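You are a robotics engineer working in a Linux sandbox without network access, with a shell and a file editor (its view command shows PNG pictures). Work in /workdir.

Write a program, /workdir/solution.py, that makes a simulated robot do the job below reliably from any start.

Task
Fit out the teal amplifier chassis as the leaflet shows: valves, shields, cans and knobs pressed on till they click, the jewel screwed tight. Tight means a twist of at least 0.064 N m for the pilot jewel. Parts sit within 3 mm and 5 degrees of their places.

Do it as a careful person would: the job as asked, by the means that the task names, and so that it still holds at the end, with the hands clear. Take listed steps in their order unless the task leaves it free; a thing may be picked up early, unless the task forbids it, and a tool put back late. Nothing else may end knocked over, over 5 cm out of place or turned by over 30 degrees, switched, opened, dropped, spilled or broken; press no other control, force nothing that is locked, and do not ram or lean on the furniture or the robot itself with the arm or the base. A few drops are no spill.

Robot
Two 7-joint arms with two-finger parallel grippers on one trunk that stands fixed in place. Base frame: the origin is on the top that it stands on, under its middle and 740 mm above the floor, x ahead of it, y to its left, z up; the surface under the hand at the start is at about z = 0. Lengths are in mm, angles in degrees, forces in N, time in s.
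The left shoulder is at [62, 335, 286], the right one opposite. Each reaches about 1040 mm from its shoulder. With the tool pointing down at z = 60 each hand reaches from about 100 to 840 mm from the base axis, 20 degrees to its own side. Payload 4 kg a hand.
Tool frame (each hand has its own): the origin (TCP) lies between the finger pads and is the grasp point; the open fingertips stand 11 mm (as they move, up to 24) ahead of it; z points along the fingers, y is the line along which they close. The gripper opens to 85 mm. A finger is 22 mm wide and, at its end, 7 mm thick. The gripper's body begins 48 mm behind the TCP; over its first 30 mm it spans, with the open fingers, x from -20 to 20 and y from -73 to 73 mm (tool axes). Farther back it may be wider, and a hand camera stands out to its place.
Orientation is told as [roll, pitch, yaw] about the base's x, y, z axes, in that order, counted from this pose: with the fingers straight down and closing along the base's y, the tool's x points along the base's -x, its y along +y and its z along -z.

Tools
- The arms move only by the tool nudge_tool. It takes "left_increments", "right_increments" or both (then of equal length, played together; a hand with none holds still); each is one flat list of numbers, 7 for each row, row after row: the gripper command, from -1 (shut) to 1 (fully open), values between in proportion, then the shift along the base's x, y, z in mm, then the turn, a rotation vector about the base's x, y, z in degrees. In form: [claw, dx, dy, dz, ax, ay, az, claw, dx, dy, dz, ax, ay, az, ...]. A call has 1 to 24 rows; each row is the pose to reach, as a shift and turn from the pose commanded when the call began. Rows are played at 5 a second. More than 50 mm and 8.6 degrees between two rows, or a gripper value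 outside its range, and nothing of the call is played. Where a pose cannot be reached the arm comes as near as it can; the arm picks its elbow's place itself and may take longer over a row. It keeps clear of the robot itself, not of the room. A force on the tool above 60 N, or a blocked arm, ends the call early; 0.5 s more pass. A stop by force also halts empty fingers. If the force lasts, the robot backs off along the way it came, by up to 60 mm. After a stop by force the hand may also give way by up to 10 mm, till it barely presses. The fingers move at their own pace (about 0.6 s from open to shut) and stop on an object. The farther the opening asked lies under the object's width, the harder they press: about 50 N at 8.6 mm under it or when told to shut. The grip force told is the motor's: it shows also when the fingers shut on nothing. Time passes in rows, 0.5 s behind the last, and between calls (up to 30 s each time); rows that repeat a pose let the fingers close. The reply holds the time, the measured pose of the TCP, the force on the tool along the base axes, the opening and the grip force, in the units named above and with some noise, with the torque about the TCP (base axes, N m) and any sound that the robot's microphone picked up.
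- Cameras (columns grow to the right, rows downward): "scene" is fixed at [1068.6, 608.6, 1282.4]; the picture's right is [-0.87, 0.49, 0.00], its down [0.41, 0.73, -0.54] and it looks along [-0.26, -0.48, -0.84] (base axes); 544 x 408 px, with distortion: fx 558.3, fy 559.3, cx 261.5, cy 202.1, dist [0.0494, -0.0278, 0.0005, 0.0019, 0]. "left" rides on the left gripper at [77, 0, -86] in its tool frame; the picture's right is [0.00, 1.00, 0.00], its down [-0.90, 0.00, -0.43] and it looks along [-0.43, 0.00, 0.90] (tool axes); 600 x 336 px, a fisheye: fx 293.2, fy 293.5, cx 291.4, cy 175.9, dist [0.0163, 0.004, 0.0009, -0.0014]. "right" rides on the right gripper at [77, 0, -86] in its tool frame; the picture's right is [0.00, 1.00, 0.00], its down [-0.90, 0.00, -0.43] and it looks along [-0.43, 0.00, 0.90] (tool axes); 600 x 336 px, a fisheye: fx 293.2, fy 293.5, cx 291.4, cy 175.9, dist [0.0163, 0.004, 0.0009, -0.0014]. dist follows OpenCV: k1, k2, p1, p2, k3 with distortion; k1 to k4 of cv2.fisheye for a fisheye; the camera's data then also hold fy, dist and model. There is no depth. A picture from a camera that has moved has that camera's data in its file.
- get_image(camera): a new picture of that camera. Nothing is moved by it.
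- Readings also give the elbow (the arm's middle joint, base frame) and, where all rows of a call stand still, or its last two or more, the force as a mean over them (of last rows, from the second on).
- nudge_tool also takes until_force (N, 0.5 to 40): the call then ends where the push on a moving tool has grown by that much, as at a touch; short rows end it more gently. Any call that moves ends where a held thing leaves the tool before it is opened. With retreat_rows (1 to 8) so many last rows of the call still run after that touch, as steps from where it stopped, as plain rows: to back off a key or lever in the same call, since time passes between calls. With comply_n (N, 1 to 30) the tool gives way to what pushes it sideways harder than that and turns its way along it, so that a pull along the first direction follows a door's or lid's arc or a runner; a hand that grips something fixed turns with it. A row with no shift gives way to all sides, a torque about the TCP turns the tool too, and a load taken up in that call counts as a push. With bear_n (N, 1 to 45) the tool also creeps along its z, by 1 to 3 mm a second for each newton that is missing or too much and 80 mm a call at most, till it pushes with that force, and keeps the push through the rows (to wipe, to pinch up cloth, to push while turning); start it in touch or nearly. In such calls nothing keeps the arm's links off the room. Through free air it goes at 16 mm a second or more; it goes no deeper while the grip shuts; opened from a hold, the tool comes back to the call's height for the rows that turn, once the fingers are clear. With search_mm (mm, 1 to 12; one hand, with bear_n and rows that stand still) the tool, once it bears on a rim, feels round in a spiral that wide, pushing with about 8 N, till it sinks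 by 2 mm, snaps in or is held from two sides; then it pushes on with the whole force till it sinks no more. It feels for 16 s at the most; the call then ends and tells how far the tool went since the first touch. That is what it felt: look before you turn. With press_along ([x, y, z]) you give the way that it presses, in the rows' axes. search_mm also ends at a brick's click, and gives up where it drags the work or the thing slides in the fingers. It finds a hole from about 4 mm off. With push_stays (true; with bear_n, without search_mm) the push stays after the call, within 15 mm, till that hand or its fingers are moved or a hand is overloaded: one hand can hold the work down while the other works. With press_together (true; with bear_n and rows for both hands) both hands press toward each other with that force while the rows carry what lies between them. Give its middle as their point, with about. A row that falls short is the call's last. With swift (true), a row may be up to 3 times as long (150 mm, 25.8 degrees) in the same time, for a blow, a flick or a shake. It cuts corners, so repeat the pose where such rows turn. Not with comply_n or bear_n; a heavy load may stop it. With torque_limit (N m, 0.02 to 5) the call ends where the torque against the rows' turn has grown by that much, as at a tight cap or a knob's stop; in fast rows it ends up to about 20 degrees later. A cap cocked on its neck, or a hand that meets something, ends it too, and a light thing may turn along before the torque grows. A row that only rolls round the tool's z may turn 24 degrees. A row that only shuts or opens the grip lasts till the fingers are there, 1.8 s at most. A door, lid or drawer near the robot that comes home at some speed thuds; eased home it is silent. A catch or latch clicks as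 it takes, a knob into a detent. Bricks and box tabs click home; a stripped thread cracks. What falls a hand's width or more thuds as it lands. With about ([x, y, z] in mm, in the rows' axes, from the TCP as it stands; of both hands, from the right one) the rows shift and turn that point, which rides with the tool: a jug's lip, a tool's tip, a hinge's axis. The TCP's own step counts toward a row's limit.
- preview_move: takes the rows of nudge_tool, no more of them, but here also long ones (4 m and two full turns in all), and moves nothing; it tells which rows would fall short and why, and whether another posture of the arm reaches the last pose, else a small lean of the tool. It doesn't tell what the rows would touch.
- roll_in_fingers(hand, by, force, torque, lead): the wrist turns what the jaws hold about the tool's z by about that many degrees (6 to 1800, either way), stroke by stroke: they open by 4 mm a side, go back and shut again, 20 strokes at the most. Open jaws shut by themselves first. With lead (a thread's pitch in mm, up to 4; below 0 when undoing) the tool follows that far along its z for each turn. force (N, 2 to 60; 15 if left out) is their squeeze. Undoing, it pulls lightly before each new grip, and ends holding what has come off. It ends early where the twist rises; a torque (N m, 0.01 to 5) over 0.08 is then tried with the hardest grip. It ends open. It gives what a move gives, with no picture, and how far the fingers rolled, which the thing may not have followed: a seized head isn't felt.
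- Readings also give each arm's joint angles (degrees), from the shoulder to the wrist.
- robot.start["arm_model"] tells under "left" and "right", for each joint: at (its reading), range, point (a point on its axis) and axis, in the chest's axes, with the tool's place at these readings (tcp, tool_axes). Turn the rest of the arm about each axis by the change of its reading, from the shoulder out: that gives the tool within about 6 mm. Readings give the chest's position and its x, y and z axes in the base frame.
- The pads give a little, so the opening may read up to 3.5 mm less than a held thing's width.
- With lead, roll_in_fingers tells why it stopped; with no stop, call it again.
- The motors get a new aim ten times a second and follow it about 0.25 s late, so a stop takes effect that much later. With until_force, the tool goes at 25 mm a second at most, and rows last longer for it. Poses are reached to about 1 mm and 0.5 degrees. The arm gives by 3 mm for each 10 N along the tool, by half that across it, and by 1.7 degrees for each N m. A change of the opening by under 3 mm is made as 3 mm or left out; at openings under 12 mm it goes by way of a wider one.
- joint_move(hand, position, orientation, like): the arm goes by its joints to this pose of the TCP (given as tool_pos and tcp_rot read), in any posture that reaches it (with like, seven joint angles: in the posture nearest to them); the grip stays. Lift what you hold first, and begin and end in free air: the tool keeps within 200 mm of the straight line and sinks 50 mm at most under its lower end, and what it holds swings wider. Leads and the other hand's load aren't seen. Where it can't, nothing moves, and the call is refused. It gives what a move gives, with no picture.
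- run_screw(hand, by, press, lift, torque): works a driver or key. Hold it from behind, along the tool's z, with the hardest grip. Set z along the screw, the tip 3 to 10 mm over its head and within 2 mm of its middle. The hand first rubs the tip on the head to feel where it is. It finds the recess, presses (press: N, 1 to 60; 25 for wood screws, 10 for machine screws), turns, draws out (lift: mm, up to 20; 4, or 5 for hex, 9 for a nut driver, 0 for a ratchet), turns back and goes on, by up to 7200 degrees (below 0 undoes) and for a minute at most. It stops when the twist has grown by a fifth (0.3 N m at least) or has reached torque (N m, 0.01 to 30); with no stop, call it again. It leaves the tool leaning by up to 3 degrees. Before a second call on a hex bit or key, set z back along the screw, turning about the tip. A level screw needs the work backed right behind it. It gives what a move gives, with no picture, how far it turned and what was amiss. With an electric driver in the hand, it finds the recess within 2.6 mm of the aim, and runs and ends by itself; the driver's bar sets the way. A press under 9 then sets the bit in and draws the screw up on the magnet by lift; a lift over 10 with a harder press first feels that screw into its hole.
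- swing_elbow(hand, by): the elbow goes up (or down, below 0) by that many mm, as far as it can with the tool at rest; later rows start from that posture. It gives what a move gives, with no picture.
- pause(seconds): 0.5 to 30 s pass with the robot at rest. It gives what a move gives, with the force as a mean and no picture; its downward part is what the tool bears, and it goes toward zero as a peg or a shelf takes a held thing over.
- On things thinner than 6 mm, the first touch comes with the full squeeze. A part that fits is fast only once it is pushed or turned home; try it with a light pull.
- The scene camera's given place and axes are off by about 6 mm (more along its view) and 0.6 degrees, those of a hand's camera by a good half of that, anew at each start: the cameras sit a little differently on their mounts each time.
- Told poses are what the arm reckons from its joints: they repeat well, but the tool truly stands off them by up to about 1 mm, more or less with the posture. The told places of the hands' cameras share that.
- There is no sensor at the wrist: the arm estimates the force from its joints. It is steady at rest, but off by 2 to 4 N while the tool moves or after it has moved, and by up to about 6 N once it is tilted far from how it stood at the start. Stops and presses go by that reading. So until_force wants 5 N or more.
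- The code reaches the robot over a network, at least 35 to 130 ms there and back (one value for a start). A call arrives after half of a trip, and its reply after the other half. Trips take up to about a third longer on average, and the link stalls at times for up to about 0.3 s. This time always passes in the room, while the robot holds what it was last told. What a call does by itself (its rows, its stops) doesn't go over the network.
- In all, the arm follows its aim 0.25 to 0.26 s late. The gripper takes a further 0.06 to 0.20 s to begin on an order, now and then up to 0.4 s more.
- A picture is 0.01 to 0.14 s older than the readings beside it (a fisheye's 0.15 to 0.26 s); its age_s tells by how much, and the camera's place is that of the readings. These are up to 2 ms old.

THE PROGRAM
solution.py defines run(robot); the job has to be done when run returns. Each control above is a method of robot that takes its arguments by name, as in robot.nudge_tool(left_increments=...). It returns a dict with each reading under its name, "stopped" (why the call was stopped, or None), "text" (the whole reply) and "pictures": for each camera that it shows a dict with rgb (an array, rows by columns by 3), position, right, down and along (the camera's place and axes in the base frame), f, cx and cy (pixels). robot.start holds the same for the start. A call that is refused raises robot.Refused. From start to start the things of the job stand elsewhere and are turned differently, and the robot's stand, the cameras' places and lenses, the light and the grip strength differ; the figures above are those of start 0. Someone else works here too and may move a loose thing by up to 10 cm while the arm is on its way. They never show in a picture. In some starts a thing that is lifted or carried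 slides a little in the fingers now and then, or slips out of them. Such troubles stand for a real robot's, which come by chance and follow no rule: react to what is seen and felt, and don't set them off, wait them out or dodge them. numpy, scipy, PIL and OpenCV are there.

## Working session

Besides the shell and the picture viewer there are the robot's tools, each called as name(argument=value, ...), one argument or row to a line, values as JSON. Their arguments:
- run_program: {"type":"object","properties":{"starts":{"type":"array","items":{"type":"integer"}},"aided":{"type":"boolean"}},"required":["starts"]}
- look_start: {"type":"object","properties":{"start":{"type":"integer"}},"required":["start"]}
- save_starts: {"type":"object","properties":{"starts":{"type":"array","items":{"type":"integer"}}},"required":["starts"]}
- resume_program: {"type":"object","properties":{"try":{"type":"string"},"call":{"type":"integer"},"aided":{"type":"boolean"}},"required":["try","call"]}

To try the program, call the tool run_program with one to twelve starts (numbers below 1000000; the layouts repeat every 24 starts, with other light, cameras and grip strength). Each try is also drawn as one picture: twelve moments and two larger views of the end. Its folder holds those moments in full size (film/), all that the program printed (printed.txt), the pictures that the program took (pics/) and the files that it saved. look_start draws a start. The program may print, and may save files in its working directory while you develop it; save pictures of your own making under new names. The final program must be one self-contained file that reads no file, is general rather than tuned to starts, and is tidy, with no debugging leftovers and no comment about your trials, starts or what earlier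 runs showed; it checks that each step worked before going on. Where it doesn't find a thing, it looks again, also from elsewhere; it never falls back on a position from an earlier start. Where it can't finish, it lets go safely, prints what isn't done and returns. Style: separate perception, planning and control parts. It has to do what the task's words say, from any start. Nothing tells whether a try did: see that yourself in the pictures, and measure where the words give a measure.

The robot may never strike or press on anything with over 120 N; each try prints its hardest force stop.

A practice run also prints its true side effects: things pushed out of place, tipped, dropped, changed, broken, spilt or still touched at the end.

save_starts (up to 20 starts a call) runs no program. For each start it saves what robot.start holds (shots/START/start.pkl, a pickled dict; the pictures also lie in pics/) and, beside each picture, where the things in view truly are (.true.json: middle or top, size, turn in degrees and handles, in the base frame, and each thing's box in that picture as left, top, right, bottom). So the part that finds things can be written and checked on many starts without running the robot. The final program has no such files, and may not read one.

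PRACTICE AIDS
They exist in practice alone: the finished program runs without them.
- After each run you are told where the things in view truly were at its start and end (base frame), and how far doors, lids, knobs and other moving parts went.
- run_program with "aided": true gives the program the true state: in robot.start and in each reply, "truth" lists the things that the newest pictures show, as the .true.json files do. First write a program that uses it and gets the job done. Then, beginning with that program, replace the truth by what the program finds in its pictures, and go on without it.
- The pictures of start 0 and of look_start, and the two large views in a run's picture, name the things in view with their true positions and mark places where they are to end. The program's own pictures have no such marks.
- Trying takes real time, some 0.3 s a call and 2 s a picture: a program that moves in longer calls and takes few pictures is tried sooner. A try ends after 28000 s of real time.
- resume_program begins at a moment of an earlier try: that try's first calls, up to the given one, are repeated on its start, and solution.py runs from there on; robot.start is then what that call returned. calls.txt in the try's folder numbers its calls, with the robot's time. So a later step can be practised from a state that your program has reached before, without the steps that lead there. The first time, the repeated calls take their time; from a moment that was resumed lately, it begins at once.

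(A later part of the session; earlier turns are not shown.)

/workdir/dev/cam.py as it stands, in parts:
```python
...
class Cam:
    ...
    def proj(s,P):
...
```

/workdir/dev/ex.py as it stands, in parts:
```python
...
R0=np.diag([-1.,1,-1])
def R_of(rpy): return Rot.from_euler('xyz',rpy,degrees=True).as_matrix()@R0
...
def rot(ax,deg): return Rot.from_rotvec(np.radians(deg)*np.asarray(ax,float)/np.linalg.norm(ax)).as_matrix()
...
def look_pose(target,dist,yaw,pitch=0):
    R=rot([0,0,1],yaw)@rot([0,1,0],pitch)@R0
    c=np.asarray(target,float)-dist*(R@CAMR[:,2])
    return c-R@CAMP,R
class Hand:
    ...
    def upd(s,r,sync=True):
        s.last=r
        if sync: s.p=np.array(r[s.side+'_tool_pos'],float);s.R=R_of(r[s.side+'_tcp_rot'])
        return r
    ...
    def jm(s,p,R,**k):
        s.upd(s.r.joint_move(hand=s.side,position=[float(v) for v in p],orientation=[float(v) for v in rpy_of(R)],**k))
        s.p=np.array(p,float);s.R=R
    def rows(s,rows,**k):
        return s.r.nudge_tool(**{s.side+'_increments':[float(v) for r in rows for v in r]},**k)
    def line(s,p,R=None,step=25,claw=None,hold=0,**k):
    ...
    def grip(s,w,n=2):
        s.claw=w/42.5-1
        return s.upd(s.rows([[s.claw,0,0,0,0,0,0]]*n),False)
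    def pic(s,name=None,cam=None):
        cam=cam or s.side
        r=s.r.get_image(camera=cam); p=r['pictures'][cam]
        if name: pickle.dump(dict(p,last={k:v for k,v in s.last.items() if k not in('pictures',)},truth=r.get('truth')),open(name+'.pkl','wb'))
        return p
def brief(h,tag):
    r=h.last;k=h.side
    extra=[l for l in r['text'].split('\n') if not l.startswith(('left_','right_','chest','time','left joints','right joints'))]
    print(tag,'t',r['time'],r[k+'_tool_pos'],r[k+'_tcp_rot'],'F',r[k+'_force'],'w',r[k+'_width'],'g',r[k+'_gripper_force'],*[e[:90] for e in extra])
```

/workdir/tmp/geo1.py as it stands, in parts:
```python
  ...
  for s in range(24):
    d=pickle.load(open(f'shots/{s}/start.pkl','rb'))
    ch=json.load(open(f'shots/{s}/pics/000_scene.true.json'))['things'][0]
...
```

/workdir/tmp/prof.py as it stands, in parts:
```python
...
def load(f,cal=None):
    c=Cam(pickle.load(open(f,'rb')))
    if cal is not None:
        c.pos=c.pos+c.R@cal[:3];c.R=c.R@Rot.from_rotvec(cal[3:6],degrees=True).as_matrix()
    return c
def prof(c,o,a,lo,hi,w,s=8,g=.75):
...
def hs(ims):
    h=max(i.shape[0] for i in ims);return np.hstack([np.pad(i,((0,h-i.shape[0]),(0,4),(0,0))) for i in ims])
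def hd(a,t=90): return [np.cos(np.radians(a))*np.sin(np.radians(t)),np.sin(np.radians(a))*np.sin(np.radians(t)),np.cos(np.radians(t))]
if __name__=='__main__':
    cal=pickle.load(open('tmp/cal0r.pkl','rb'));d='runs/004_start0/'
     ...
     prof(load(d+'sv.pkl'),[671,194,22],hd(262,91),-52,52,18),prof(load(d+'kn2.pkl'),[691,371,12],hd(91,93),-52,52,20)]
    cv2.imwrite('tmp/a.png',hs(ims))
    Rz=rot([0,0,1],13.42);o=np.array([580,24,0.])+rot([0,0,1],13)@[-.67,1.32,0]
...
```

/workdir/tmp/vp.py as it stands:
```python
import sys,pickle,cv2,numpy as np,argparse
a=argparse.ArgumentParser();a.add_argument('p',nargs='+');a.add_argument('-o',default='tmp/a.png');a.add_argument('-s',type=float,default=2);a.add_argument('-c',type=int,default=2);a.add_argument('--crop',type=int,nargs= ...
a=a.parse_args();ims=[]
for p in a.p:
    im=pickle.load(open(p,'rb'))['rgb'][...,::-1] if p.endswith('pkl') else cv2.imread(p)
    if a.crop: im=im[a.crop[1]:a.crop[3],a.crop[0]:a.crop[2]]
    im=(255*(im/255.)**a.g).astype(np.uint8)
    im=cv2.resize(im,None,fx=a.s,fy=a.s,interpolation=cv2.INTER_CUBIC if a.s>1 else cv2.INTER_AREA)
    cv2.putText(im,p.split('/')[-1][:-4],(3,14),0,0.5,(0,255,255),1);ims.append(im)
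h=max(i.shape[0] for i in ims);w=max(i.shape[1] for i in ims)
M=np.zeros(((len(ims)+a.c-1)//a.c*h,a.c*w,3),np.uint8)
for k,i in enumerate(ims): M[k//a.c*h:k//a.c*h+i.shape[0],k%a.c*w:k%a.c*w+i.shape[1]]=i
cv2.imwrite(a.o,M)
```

```bash
cd /workdir
cat > solution.py <<'E'
import sys; sys.path.insert(0,'/workdir/dev')
from ex import *
def settle(h,p):
    for _ in range(2):
        e=np.array(p)-h.last[h.side+'_tool_pos']
        h.line(h.p+e,hold=1)
def run(robot):
    L=Hand(robot,'left');H=Hand(robot,'right')
    H.jm([450,-60,300],R_of([0,0,90]))
    p,R=look_pose([450,-60,370],260,-90,-64.5)
    L.jm(p,R);L.line(L.p)
    for i,w in enumerate((85,45,22)):
        H.grip(w,4);H.pic('f%d'%i);H.pic('g%d'%i,'left')
    H.jm([450,-60,300],R_of([0,0,0]));H.line(H.p);H.pic('g3','left')
    H.jm([450,-60,300],R_of([0,0,-90]));H.line(H.p);H.pic('g4','left')
    H.jm([450,-330,330],R0)
    L.jm([500,270,300],R0)
    # knob
    L.line([672,292,100]);L.grip(45);L.line([672,292,40]);settle(L,[672,292,40]);L.grip(0,5);brief(L,'grip')
    L.line([672,292,200]);L.pic('h0');L.line([679,146,200])
    for k,off in enumerate(((0,0),(1,0),(-1,0),(0,1),(0,-1),(2.5,0))):
        t=np.array([679+off[0],146+off[1],104])
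        L.line(t);settle(L,t);brief(L,'above %s'%(off,))
        if k==0: L.pic('h1')
        L.line(L.p-[0,0,24],step=2,until_force=6);brief(L,'  touch')
        if k==5:
            r=L.upd(L.rows([[L.claw,0,0,0,0,0,0]]*5,bear_n=25,search_mm=4));brief(L,'  search')
        elif L.p[2]<96:
            for f in (10,20,30):
                r=L.upd(L.rows([[L.claw,0,0,0,0,0,0]]*5,bear_n=f));brief(L,'  bear%d'%f)
                if 'snap' in r['text']: break
        if k<5:
            L.line(L.p+[0,0,28],step=3);brief(L,'  up');L.upd(L.last)
    L.grip(40,4);L.line(L.p+[0,0,60]);L.pic('h2')
E
```

```text
(no output)
```

run_program(
  starts=[6],
)

```text
start 6: the program ran to its end; ended at 125 s after 63 calls; force stops 0; side effects: none; picture: runs/008_start6/film.png
truly, at the start (base frame, mm): valve amplifier chassis middle [615.0, 10.0, 62.0], turned 90.0 degrees; small valve middle [587.0, 385.0, 22.0], turned 173.0 degrees; small valve middle [673.0, 405.0, 10.0], turned 92.0 degrees; small valve middle [580.0, 237.0, 22.0], turned 75.0 degrees; valve shield middle [547.0, 406.0, 13.0], turned 88.0 degrees; valve shield middle [582.0, 297.0, 25.0], turned 105.0 degrees; valve shield middle [792.0, -199.0, 25.0], turned -104.0 degrees; power valve middle [779.0, -399.0, 18.0], turned 112.0 degrees; power valve middle [525.0, 270.0, 60.0], turned -90.0 degrees; rectifier valve middle [437.0, -273.0, 16.0], turned -120.0 degrees; capacitor can middle [618.0, -407.0, 16.0], turned -94.0 degrees; capacitor can middle [670.0, -401.0, 20.0], turned -141.0 degrees; control knob middle [744.0, -216.0, 22.0], turned -78.0 degrees; control knob middle [750.0, -271.0, 22.0], turned 22.0 degrees; control knob middle [672.0, 292.0, 22.0], turned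 -50.0 degrees; control knob middle [740.0, 280.0, 22.0], turned -75.0 degrees
truly, at the end (base frame, mm): valve amplifier chassis middle [615.0, 10.0, 62.0], turned 90.0 degrees; small valve middle [587.0, 385.0, 22.0], turned 172.0 degrees; small valve middle [673.0, 405.0, 10.0], turned 92.0 degrees; small valve middle [580.0, 237.0, 22.0], turned 75.0 degrees; valve shield middle [547.0, 406.0, 13.0], turned 88.0 degrees; valve shield middle [582.0, 297.0, 25.0], turned 105.0 degrees; valve shield middle [792.0, -199.0, 25.0], turned -104.0 degrees; power valve middle [779.0, -399.0, 18.0], turned 112.0 degrees; power valve middle [525.0, 270.0, 60.0], turned -90.0 degrees; rectifier valve middle [437.0, -273.0, 16.0], turned -120.0 degrees; capacitor can middle [618.0, -408.0, 16.0], turned -94.0 degrees; capacitor can middle [670.0, -401.0, 19.0], turned -142.0 degrees; control knob middle [744.0, -216.0, 22.0], turned -78.0 degrees; control knob middle [750.0, -271.0, 22.0], turned 22.0 degrees; control knob middle [677.0, 146.0, 70.0], turned -51.0 degrees; control knob middle [740.0, 280.0, 22.0], turned -75.0 degrees
grip t 68.0 [672.0, 292.6, 40.1] [-0.1, -0.1, -0.1] F [-0.1, 1.4, -0.1] w 22.8 g 48.6
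above (0, 0) t 76.6 [679.0, 145.7, 104.2] [-0.1, -0.1, -0.1] F [-0.1, 2.2, 0.0] w 22.8 g 48.6
  touch t 78.3 [679.1, 145.9, 100.0] [-0.1, -0.1, -0.1] F [0.6, 1.9, 0.7] w 22.8 g 48.6 stopped in row 6 (left hand): the force on the tool changed by as much as was asked; the c
  up t 80.9 [678.4, 145.5, 127.5] [-0.1, -0.1, -0.1] F [-1.5, 0.7, 0.0] w 22.8 g 48.8
above (1, 0) t 83.6 [680.0, 146.8, 104.5] [-0.1, -0.1, -0.1] F [-1.0, 1.5, -2.0] w 22.8 g 48.9
  touch t 85.3 [679.9, 146.8, 100.1] [-0.1, -0.1, -0.1] F [0.5, 1.8, -0.2] w 22.8 g 48.5 stopped in row 6 (left hand): the force on the tool changed by as much as was asked; the c
  up t 87.8 [680.1, 146.3, 127.6] [-0.1, -0.1, -0.1] F [-0.3, 0.1, -0.9] w 22.8 g 48.8
above (-1, 0) t 90.4 [678.1, 145.6, 103.6] [-0.1, -0.1, -0.1] F [-1.4, 0.8, 0.4] w 22.8 g 48.8
  touch t 92.2 [677.5, 146.3, 98.5] [-0.1, -0.1, -0.1] F [0.6, 0.1, 0.0] w 22.8 g 48.8 stopped in row 6 (left hand): the force on the tool changed by as much as was asked; the c
  up t 94.7 [677.5, 146.1, 127.6] [-0.1, -0.1, -0.1] F [-1.0, -1.1, 0.1] w 22.8 g 49.0
above (0, 1) t 97.3 [678.7, 147.1, 104.3] [-0.1, -0.1, -0.1] F [-0.5, 0.2, -1.3] w 22.8 g 49.2
  touch t 98.9 [678.9, 146.9, 99.8] [-0.1, -0.1, -0.1] F [-0.3, 1.6, 0.4] w 22.8 g 48.5 stopped in row 5 (left hand): the force on the tool changed by as much as was asked; the c
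  up t 101.4 [678.9, 146.9, 128.1] [-0.1, -0.1, -0.1] F [-1.5, 0.5, 0.7] w 22.8 g 48.9
above (0, -1) t 104.0 [679.4, 145.4, 103.9] [-0.1, -0.1, -0.1] F [-1.3, 1.7, 0.2] w 22.8 g 48.8
  touch t 105.7 [679.3, 145.2, 99.9] [-0.1, -0.1, -0.1] F [-0.6, -1.3, -0.4] w 22.8 g 48.9 stopped in row 6 (left hand): the force on the tool changed by as much as was asked; the c
  up t 108.4 [678.8, 145.7, 127.6] [-0.1, -0.1, -0.1] F [-0.6, 1.5, -0.9] w 22.8 g 48.6
above (2.5, 0) t 111.0 [681.4, 146.4, 103.5] [-0.1, -0.1, -0.1] F [-1.3, 1.2, -1.1] w 22.8 g 48.6
  touch t 112.6 [681.7, 146.2, 99.7] [-0.1, -0.1, -0.1] F [-0.9, 0.9, 1.6] w 22.8 g 49.0 stopped in row 5 (left hand): the force on the tool changed by as much as was asked; the c
  search t 121.9 [677.0, 146.0, 88.2] [-0.2, -0.7, -0.1] F [0.4, 1.7, 0.2] w 22.8 g 48.9 the left tool went since the first touch: [-5.0, -0.3, -11.7] heard: snap stopped in row 5 (left hand): it sank and bears again, or is held from two sides; the comm
```

```bash
cd /workdir && cat > tmp/geo3.py <<'E'
exec(open('tmp/prof.py').read().split("if __name__")[0])
d='runs/008_start6/'
ims=[]
for n,w in (('g0',85),('g2',85),('g3',125)):
    c=load(d+n+'.pkl');s=3.5
    gx,gy=np.meshgrid(np.arange(-w,w,1/s),np.arange(215,-35,-1/s))
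    uv=c.proj(np.stack([450+gx,gx*0-60,300+gy],-1)).astype('f4')
    im=cv2.remap(c.rgb,uv,None,cv2.INTER_CUBIC)[...,::-1];im=(255*(im/255.)**.5).astype('u1').copy()
    for z in range(-30,215,10):
        y=int((215-z)*s);cv2.putText(im,str(z),(0,y+4),0,.35,(0,255,255),1)
        for x in range(-(w//10*10),w,10): cv2.circle(im,(int((x+w)*s),y),1,(0,255,0) if x else (0,0,255),-1)
    ims.append(im)
cv2.imwrite('tmp/a.png',hs(ims))
E
python3 tmp/geo3.py
```

```text
(no output)
```

View /workdir/tmp/a.png

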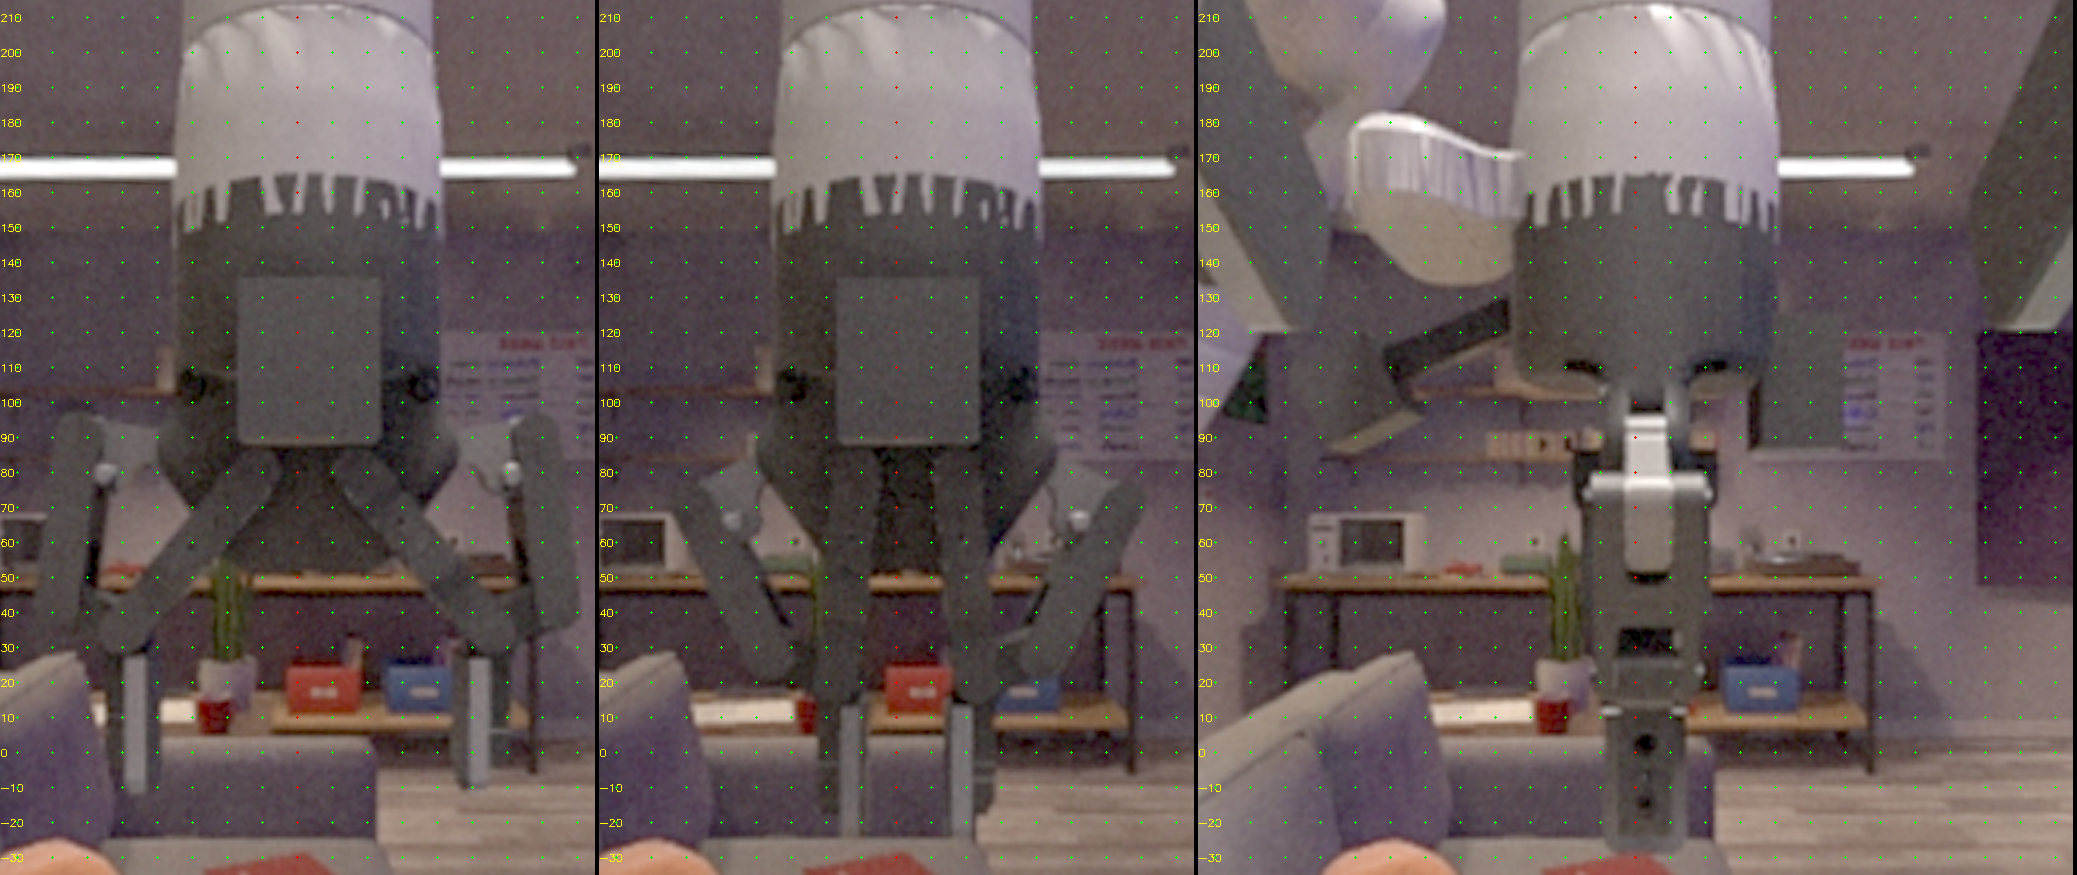

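```bash
cd /workdir
cat > tmp/geo4.py <<'E'
exec(open('tmp/prof.py').read().split("if __name__")[0])
ims=[]
for s in (0,1,2,9,12,21):
    d=pickle.load(open(f'shots/{s}/start.pkl','rb'));c=Cam(d['pictures']['scene']);k=.55
    gy,gx=np.meshgrid(np.arange(-560,560,1/k),np.arange(50,900,1/k))
    im=cv2.remap(c.rgb,c.proj(np.stack([gx,gy,gx*0+6],-1)).astype('f4'),None,cv2.INTER_LINEAR)[...,::-1].copy()
    for x in range(100,900,100):
        for y in range(-500,560,100): cv2.circle(im,(int((y+560)*k),int((x-50)*k)),2,(0,255,0) if y else (0,0,255),-1)
    cv2.putText(im,str(s),(3,20),0,.7,(0,255,255),2);ims.append(im)
cv2.imwrite('tmp/a.png',np.vstack([hs(ims[:3]),hs(ims[3:])]))
E
python3 tmp/geo4.py
```

```text
(no output)
```

View /workdir/tmp/a.png

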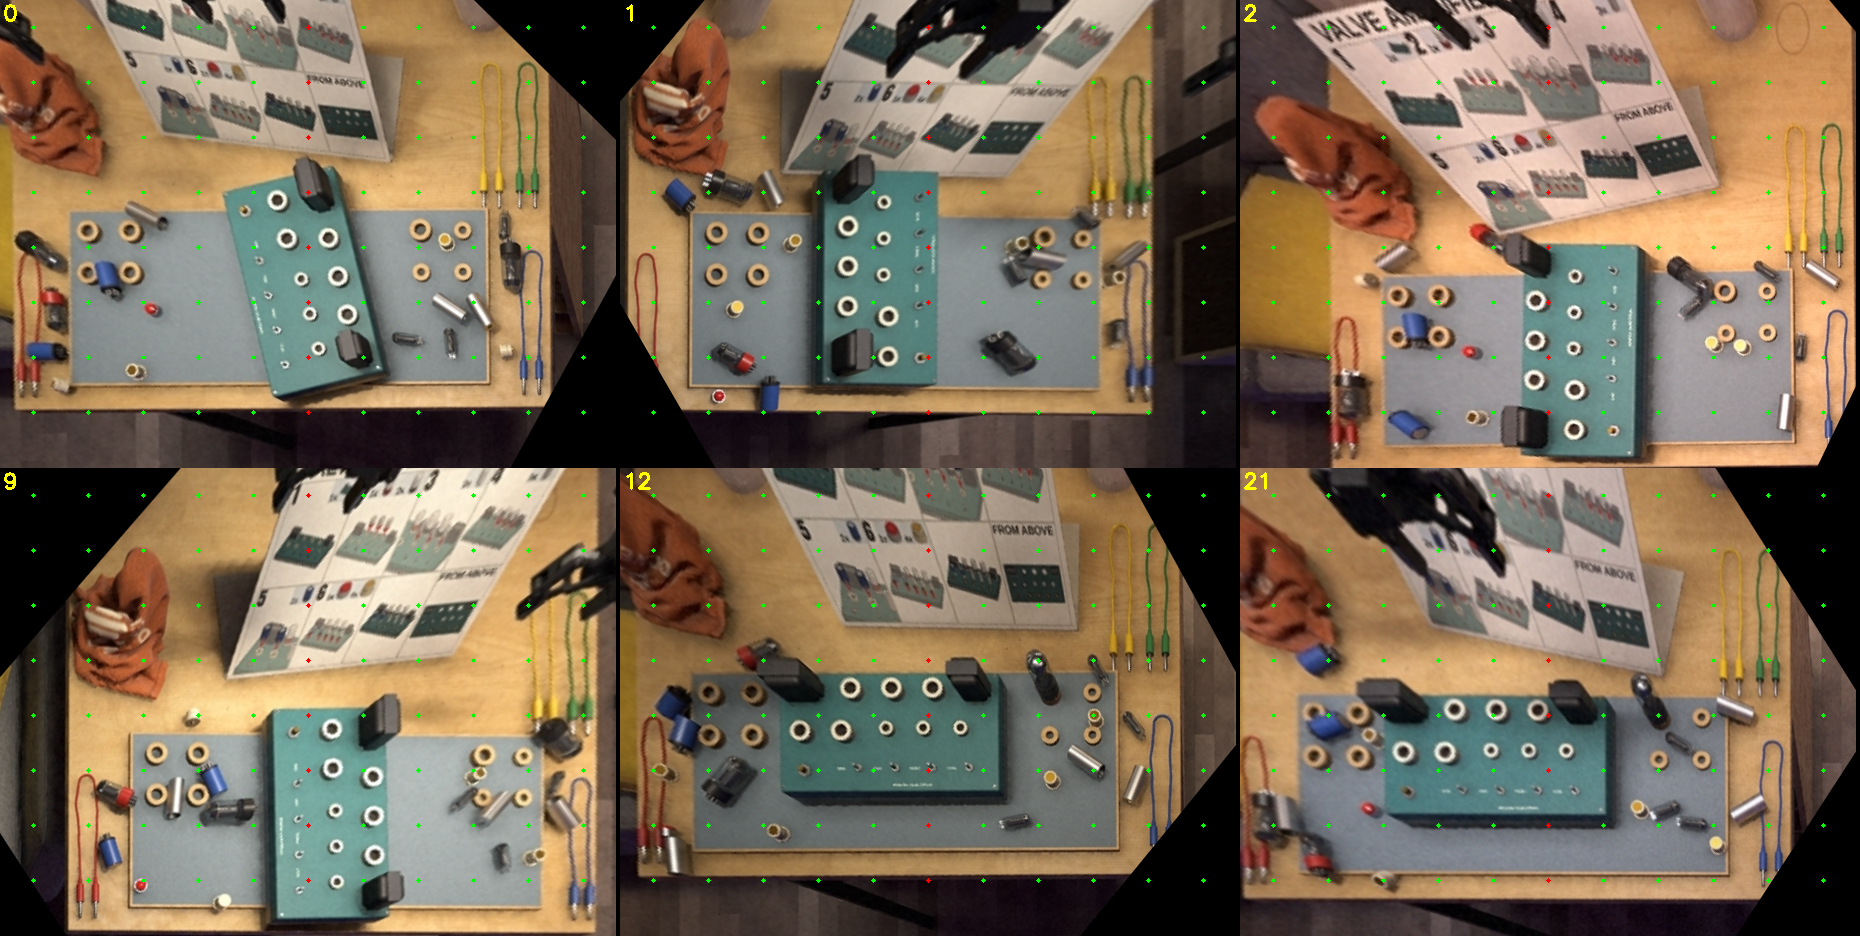

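```bash
cd /workdir
python3 - <<'E'
import json,numpy as np
S={'rv':(-56,66,135),'pv':(80,66,145),'cc':(-140,-4,115),'sv':(124,2,115),'sv0':(0,2,115),'k0':(-50,-62,95),'k3':(136,-62,95),'jw':(-140,-66,90)}
for s in range(24):
    ch=json.load(open(f'shots/{s}/pics/000_scene.true.json'))['things'][0];a=np.radians(ch['yaw']);o=[]
    for k,(x,y,z) in S.items():
        p=np.array([ch['centre'][0]+x*np.cos(a)-y*np.sin(a),ch['centre'][1]+x*np.sin(a)+y*np.cos(a),z]);r=[]
        for sy in (333,-333):
            d=np.hypot(p[0]-61,p[1]-sy)
            r.append(next((b for b in range(0,90,1) if np.hypot(d-309.5*np.sin(np.radians(b)),z+309.5*np.cos(np.radians(b))-286)<722),99))
        o.append(f'{k} {r[0]:2d}/{r[1]:2d}')
    if s<12 or s in (16,19): print(f'{s:2d}',*o,sep=' | ')
E
cat > solution.py <<'E'
import sys; sys.path.insert(0,'/workdir/dev')
from ex import *
def settle(h,p):
    for _ in range(2):
        e=np.array(p)-h.last[h.side+'_tool_pos']
        h.line(h.p+e,hold=1)
def run(robot):
    L=Hand(robot,'left');H=Hand(robot,'right')
    L.line([450,330,330])
    R=R_of([0,0,-120])
    H.line([616,-261,120],R_of([0,0,-60]));H.line([616,-261,100],R);H.pic('j0');print([t for t in robot.get_image(camera='right')['truth'] if 'jewel' in t['name']])
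    H.grip(45);H.line([616,-261,39]);settle(H,[616,-261,39]);H.grip(0,5);brief(H,'grip')
    H.line([616,-261,150]);H.pic('h0')
    t=np.array([580,24,0])+rot([0,0,1],13.42)@[-140,-66,0]
    H.line(t+[0,0,150]);H.line(t+[0,0,100]);settle(H,t+[0,0,100]);brief(H,'above');H.pic('h1')
    H.line(H.p-[0,0,24],step=2,until_force=6);brief(H,'  touch')
    r=H.upd(H.rows([[H.claw,0,0,0,0,0,0]]*5,bear_n=10,search_mm=4));brief(H,'  search');H.pic('h2')
    for i in range(7):
        r=H.upd(robot.roll_in_fingers(hand='right',by=180,force=20,torque=0.08,lead=1.0));brief(H,'roll');print(r['right_ft_torque'],r['right_joint angles'],r['stopped'])
        print([t for t in robot.get_image(camera='right')['truth'] if 'jewel' in t['name']])
    H.claw=45/42.5-1;H.line(H.p+[0,0,60]);H.pic('h3')
E
```

```text
 0 | rv  0/ 0 | pv  0/ 5 | cc  0/ 0 | sv  0/ 8 | sv0  0/ 0 | k0  0/ 0 | k3  7/ 6 | jw  0/ 0
 1 | rv  9/ 0 | pv  0/ 0 | cc 13/ 0 | sv  0/ 0 | sv0  0/ 0 | k0  0/ 0 | k3  0/ 0 | jw  6/ 0
 2 | rv  9/11 | pv  0/ 0 | cc 19/30 | sv  0/ 0 | sv0  0/ 8 | k0  0/22 | k3  0/ 0 | jw 15/37
 3 | rv 13/ 0 | pv  0/ 0 | cc 13/13 | sv  0/ 0 | sv0  0/ 0 | k0  0/ 0 | k3  0/ 0 | jw  4/14
 4 | rv  0/ 1 | pv  6/ 0 | cc  0/ 0 | sv  6/ 0 | sv0  0/ 0 | k0  0/ 0 | k3  2/ 0 | jw  0/ 0
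 5 | rv  0/ 3 | pv  7/ 0 | cc  0/ 0 | sv  2/ 0 | sv0  0/ 0 | k0  0/ 0 | k3  0/ 0 | jw  0/ 0
 6 | rv  0/ 0 | pv  0/ 0 | cc  4/ 0 | sv  0/ 3 | sv0  0/ 0 | k0  2/ 0 | k3  0/13 | jw 12/ 0
 7 | rv  0/ 0 | pv  0/ 0 | cc  0/ 0 | sv  0/ 9 | sv0  0/ 0 | k0  0/ 0 | k3  0/19 | jw  6/ 0
 8 | rv  0/ 0 | pv  0/ 0 | cc  4/ 0 | sv  0/ 3 | sv0  0/ 0 | k0  2/ 0 | k3  0/13 | jw 12/ 0
 9 | rv  0/ 2 | pv 10/24 | cc  0/ 0 | sv 21/25 | sv0  0/ 4 | k0  0/ 0 | k3 27/22 | jw  0/ 0
10 | rv  0/ 0 | pv  0/ 8 | cc  0/ 0 | sv  4/ 7 | sv0  0/ 0 | k0  0/ 0 | k3 11/ 3 | jw  0/ 0
11 | rv  0/ 0 | pv  0/ 0 | cc  4/ 0 | sv  0/ 3 | sv0  0/ 0 | k0  2/ 0 | k3  0/13 | jw 12/ 0
16 | rv 10/11 | pv  0/ 0 | cc 15/28 | sv  0/ 0 | sv0  0/ 3 | k0  0/16 | k3  0/ 0 | jw  9/32
19 | rv  7/ 0 | pv  0/ 0 | cc 15/18 | sv  0/ 0 | sv0  0/ 0 | k0  0/10 | k3  0/ 0 | jw 11/23
```

run_program(
  starts=[0],
  aided=true,
)

```text
start 0: the program ran to its end; ended at 170 s after 36 calls; force stops 0; side effects: none; picture: runs/009_start0/film.png
truly, at the start (base frame, mm): valve amplifier chassis middle [580.0, 24.0, 62.0], turned 13.0 degrees; small valve middle [463.0, 369.0, 10.0], turned 87.0 degrees; small valve middle [671.0, 194.0, 22.0], turned 172.0 degrees; small valve middle [679.0, 272.0, 22.0], turned 97.0 degrees; valve shield middle [618.0, 274.0, 25.0], turned 146.0 degrees; valve shield middle [624.0, 328.0, 25.0], turned -59.0 degrees; valve shield middle [450.0, -268.0, 25.0], turned 153.0 degrees; power valve middle [510.0, -462.0, 18.0], turned 136.0 degrees; power valve middle [539.0, 382.0, 18.0], turned 92.0 degrees; rectifier valve middle [614.0, -441.0, 16.0], turned -83.0 degrees; capacitor can middle [567.0, -335.0, 28.0], turned -75.0 degrees; capacitor can middle [689.0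, -451.0, 16.0], turned -179.0 degrees; control knob middle [749.0, -433.0, 16.0], turned -127.0 degrees; control knob middle [727.0, -292.0, 22.0], turned -12.0 degrees; control knob middle [497.0, 266.0, 22.0], turned 31.0 degrees; control knob middle [691.0, 371.0, 12.0], turned -179.0 degrees
truly, at the end (base frame, mm): valve amplifier chassis middle [580.0, 24.0, 62.0], turned 13.0 degrees; small valve middle [463.0, 369.0, 10.0], turned 87.0 degrees; small valve middle [671.0, 194.0, 22.0], turned 172.0 degrees; small valve middle [679.0, 272.0, 22.0], turned 97.0 degrees; valve shield middle [618.0, 274.0, 25.0], turned 146.0 degrees; valve shield middle [624.0, 328.0, 25.0], turned -59.0 degrees; valve shield middle [450.0, -268.0, 25.0], turned 153.0 degrees; power valve middle [510.0, -462.0, 18.0], turned 136.0 degrees; power valve middle [539.0, 382.0, 18.0], turned 92.0 degrees; rectifier valve middle [614.0, -441.0, 16.0], turned -83.0 degrees; capacitor can middle [567.0, -335.0, 28.0], turned -75.0 degrees; capacitor can middle [689.0, -451.0, 16.0], turned -179.0 degrees; control knob middle [749.0, -433.0, 16.0], turned -126.0 degrees; control knob middle [727.0, -292.0, 22.0], turned -12.0 degrees; control knob middle [497.0, 266.0, 22.0], turned 31.0 degrees; control knob middle [691.0, 371.0, 12.0], turned -179.0 degrees
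[]
grip t 15.2 [616.6, -260.7, 39.1] [0.1, 0.0, -120.2] F [-1.1, -1.8, 1.9] w 22.8 g 49.9
above t 22.4 [459.6, -72.9, 99.9] [0.1, 0.0, -120.2] F [0.6, -0.4, 1.5] w 22.8 g 49.4
  touch t 24.1 [459.7, -72.1, 95.0] [0.0, -0.1, -120.2] F [-0.4, -0.3, 2.5] w 22.8 g 49.5 stopped in row 5 (right hand): the force on the tool changed by as much as was asked; the 
  search t 41.7 [459.2, -72.7, 89.9] [-0.1, 1.7, -119.9] F [0.6, 1.8, 7.6] w 22.8 g 49.5 the right tool went since the first touch: [-0.3, -0.5, -0.4]
roll t 50.8 [457.2, -76.2, 85.5] [-0.1, -1.1, 60.0] F [0.5, -1.7, 0.5] w 34.4 g 0.1 fingers rolled: 180.0 strokes: 2
[0.13, 0.09, 0.05] [51.9, 38.9, 30.4, 101.1, -26.9, 46.3, -128.4] None
[]
roll t 68.7 [458.9, -72.8, 84.8] [-0.4, -1.4, 59.7] F [0.6, 0.1, 0.4] w 34.0 g 0.1 fingers rolled: 180.0 strokes: 2
[-0.25, 0.14, 0.12] [54.0, 39.7, 33.2, 101.0, -29.3, 46.7, -127.0] None
[]
roll t 86.6 [458.9, -72.5, 84.4] [-0.7, -1.2, 59.6] F [0.6, -1.4, 0.1] w 33.2 g 0.1 fingers rolled: 180.0 strokes: 2
[-0.07, -0.24, 0.12] [54.7, 40.0, 34.1, 101.0, -29.7, 46.8, -127.0] None
[]
roll t 104.8 [459.0, -72.1, 84.2] [-0.9, -1.5, 59.9] F [0.5, -0.1, 1.9] w 32.4 g 0.1 fingers rolled: 180.0 strokes: 2
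[-0.12, 0.13, -0.02] [55.0, 39.9, 34.3, 101.3, -30.1, 46.3, -126.4] None
[]
roll t 132.6 [458.7, -72.3, 84.1] [-1.2, -0.2, 105.4] F [-0.7, -0.4, 2.4] w 32.4 g 0.1 fingers rolled: 180.0 strokes: 4
[-0.03, -0.33, -0.07] [47.4, 37.9, 22.2, 100.5, -19.3, 44.1, -90.3] None
[]
roll t 157.8 [458.6, -72.6, 83.5] [-0.8, 1.2, 162.3] F [0.8, 0.1, 2.7] w 33.6 g 0.1 fingers rolled: 134.0 strokes: 4 stopped: the twist at the wrist rose to the torque asked for
[-0.07, -0.03, 0.01] [37.3, 36.8, 6.6, 100.3, -5.4, 41.9, -45.7] the twist at the wrist rose to the torque asked for
[]
roll t 168.7 [458.8, -72.6, 83.3] [-0.7, 1.2, 161.6] F [-0.4, -1.1, -0.1] w 32.8 g 0.1 fingers rolled: 1.0 strokes: 2 stopped: the twist at the wrist rose to the torque asked for
[0.02, -0.12, -0.02] [37.6, 36.9, 6.9, 100.1, -5.5, 42.0, -46.4] the twist at the wrist rose to the torque asked for
[]
```

```bash
cd /workdir; cat $(ls -d runs/* | tail -1)/printed.txt | head -14
```

```text
[]
grip t 15.2 [616.6, -260.7, 39.1] [0.1, 0.0, -120.2] F [-1.1, -1.8, 1.9] w 22.8 g 49.9
above t 22.4 [459.6, -72.9, 99.9] [0.1, 0.0, -120.2] F [0.6, -0.4, 1.5] w 22.8 g 49.4
  touch t 24.1 [459.7, -72.1, 95.0] [0.0, -0.1, -120.2] F [-0.4, -0.3, 2.5] w 22.8 g 49.5 stopped in row 5 (right hand): the force on the tool changed by as much as was asked; the 
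  search t 41.7 [459.2, -72.7, 89.9] [-0.1, 1.7, -119.9] F [0.6, 1.8, 7.6] w 22.8 g 49.5 the right tool went since the first touch: [-0.3, -0.5, -0.4]
roll t 50.8 [457.2, -76.2, 85.5] [-0.1, -1.1, 60.0] F [0.5, -1.7, 0.5] w 34.4 g 0.1 fingers rolled: 180.0 strokes: 2
[0.13, 0.09, 0.05] [51.9, 38.9, 30.4, 101.1, -26.9, 46.3, -128.4] None
[]
roll t 68.7 [458.9, -72.8, 84.8] [-0.4, -1.4, 59.7] F [0.6, 0.1, 0.4] w 34.0 g 0.1 fingers rolled: 180.0 strokes: 2
[-0.25, 0.14, 0.12] [54.0, 39.7, 33.2, 101.0, -29.3, 46.7, -127.0] None
[]
roll t 86.6 [458.9, -72.5, 84.4] [-0.7, -1.2, 59.6] F [0.6, -1.4, 0.1] w 33.2 g 0.1 fingers rolled: 180.0 strokes: 2
[-0.07, -0.24, 0.12] [54.7, 40.0, 34.1, 101.0, -29.7, 46.8, -127.0] None
[]
```

```bash
cd /workdir
python3 tmp/vp.py runs/009_start0/h?.pkl -s 2 -c 4 --crop 190 120 400 300
```

```text
(no output)
```

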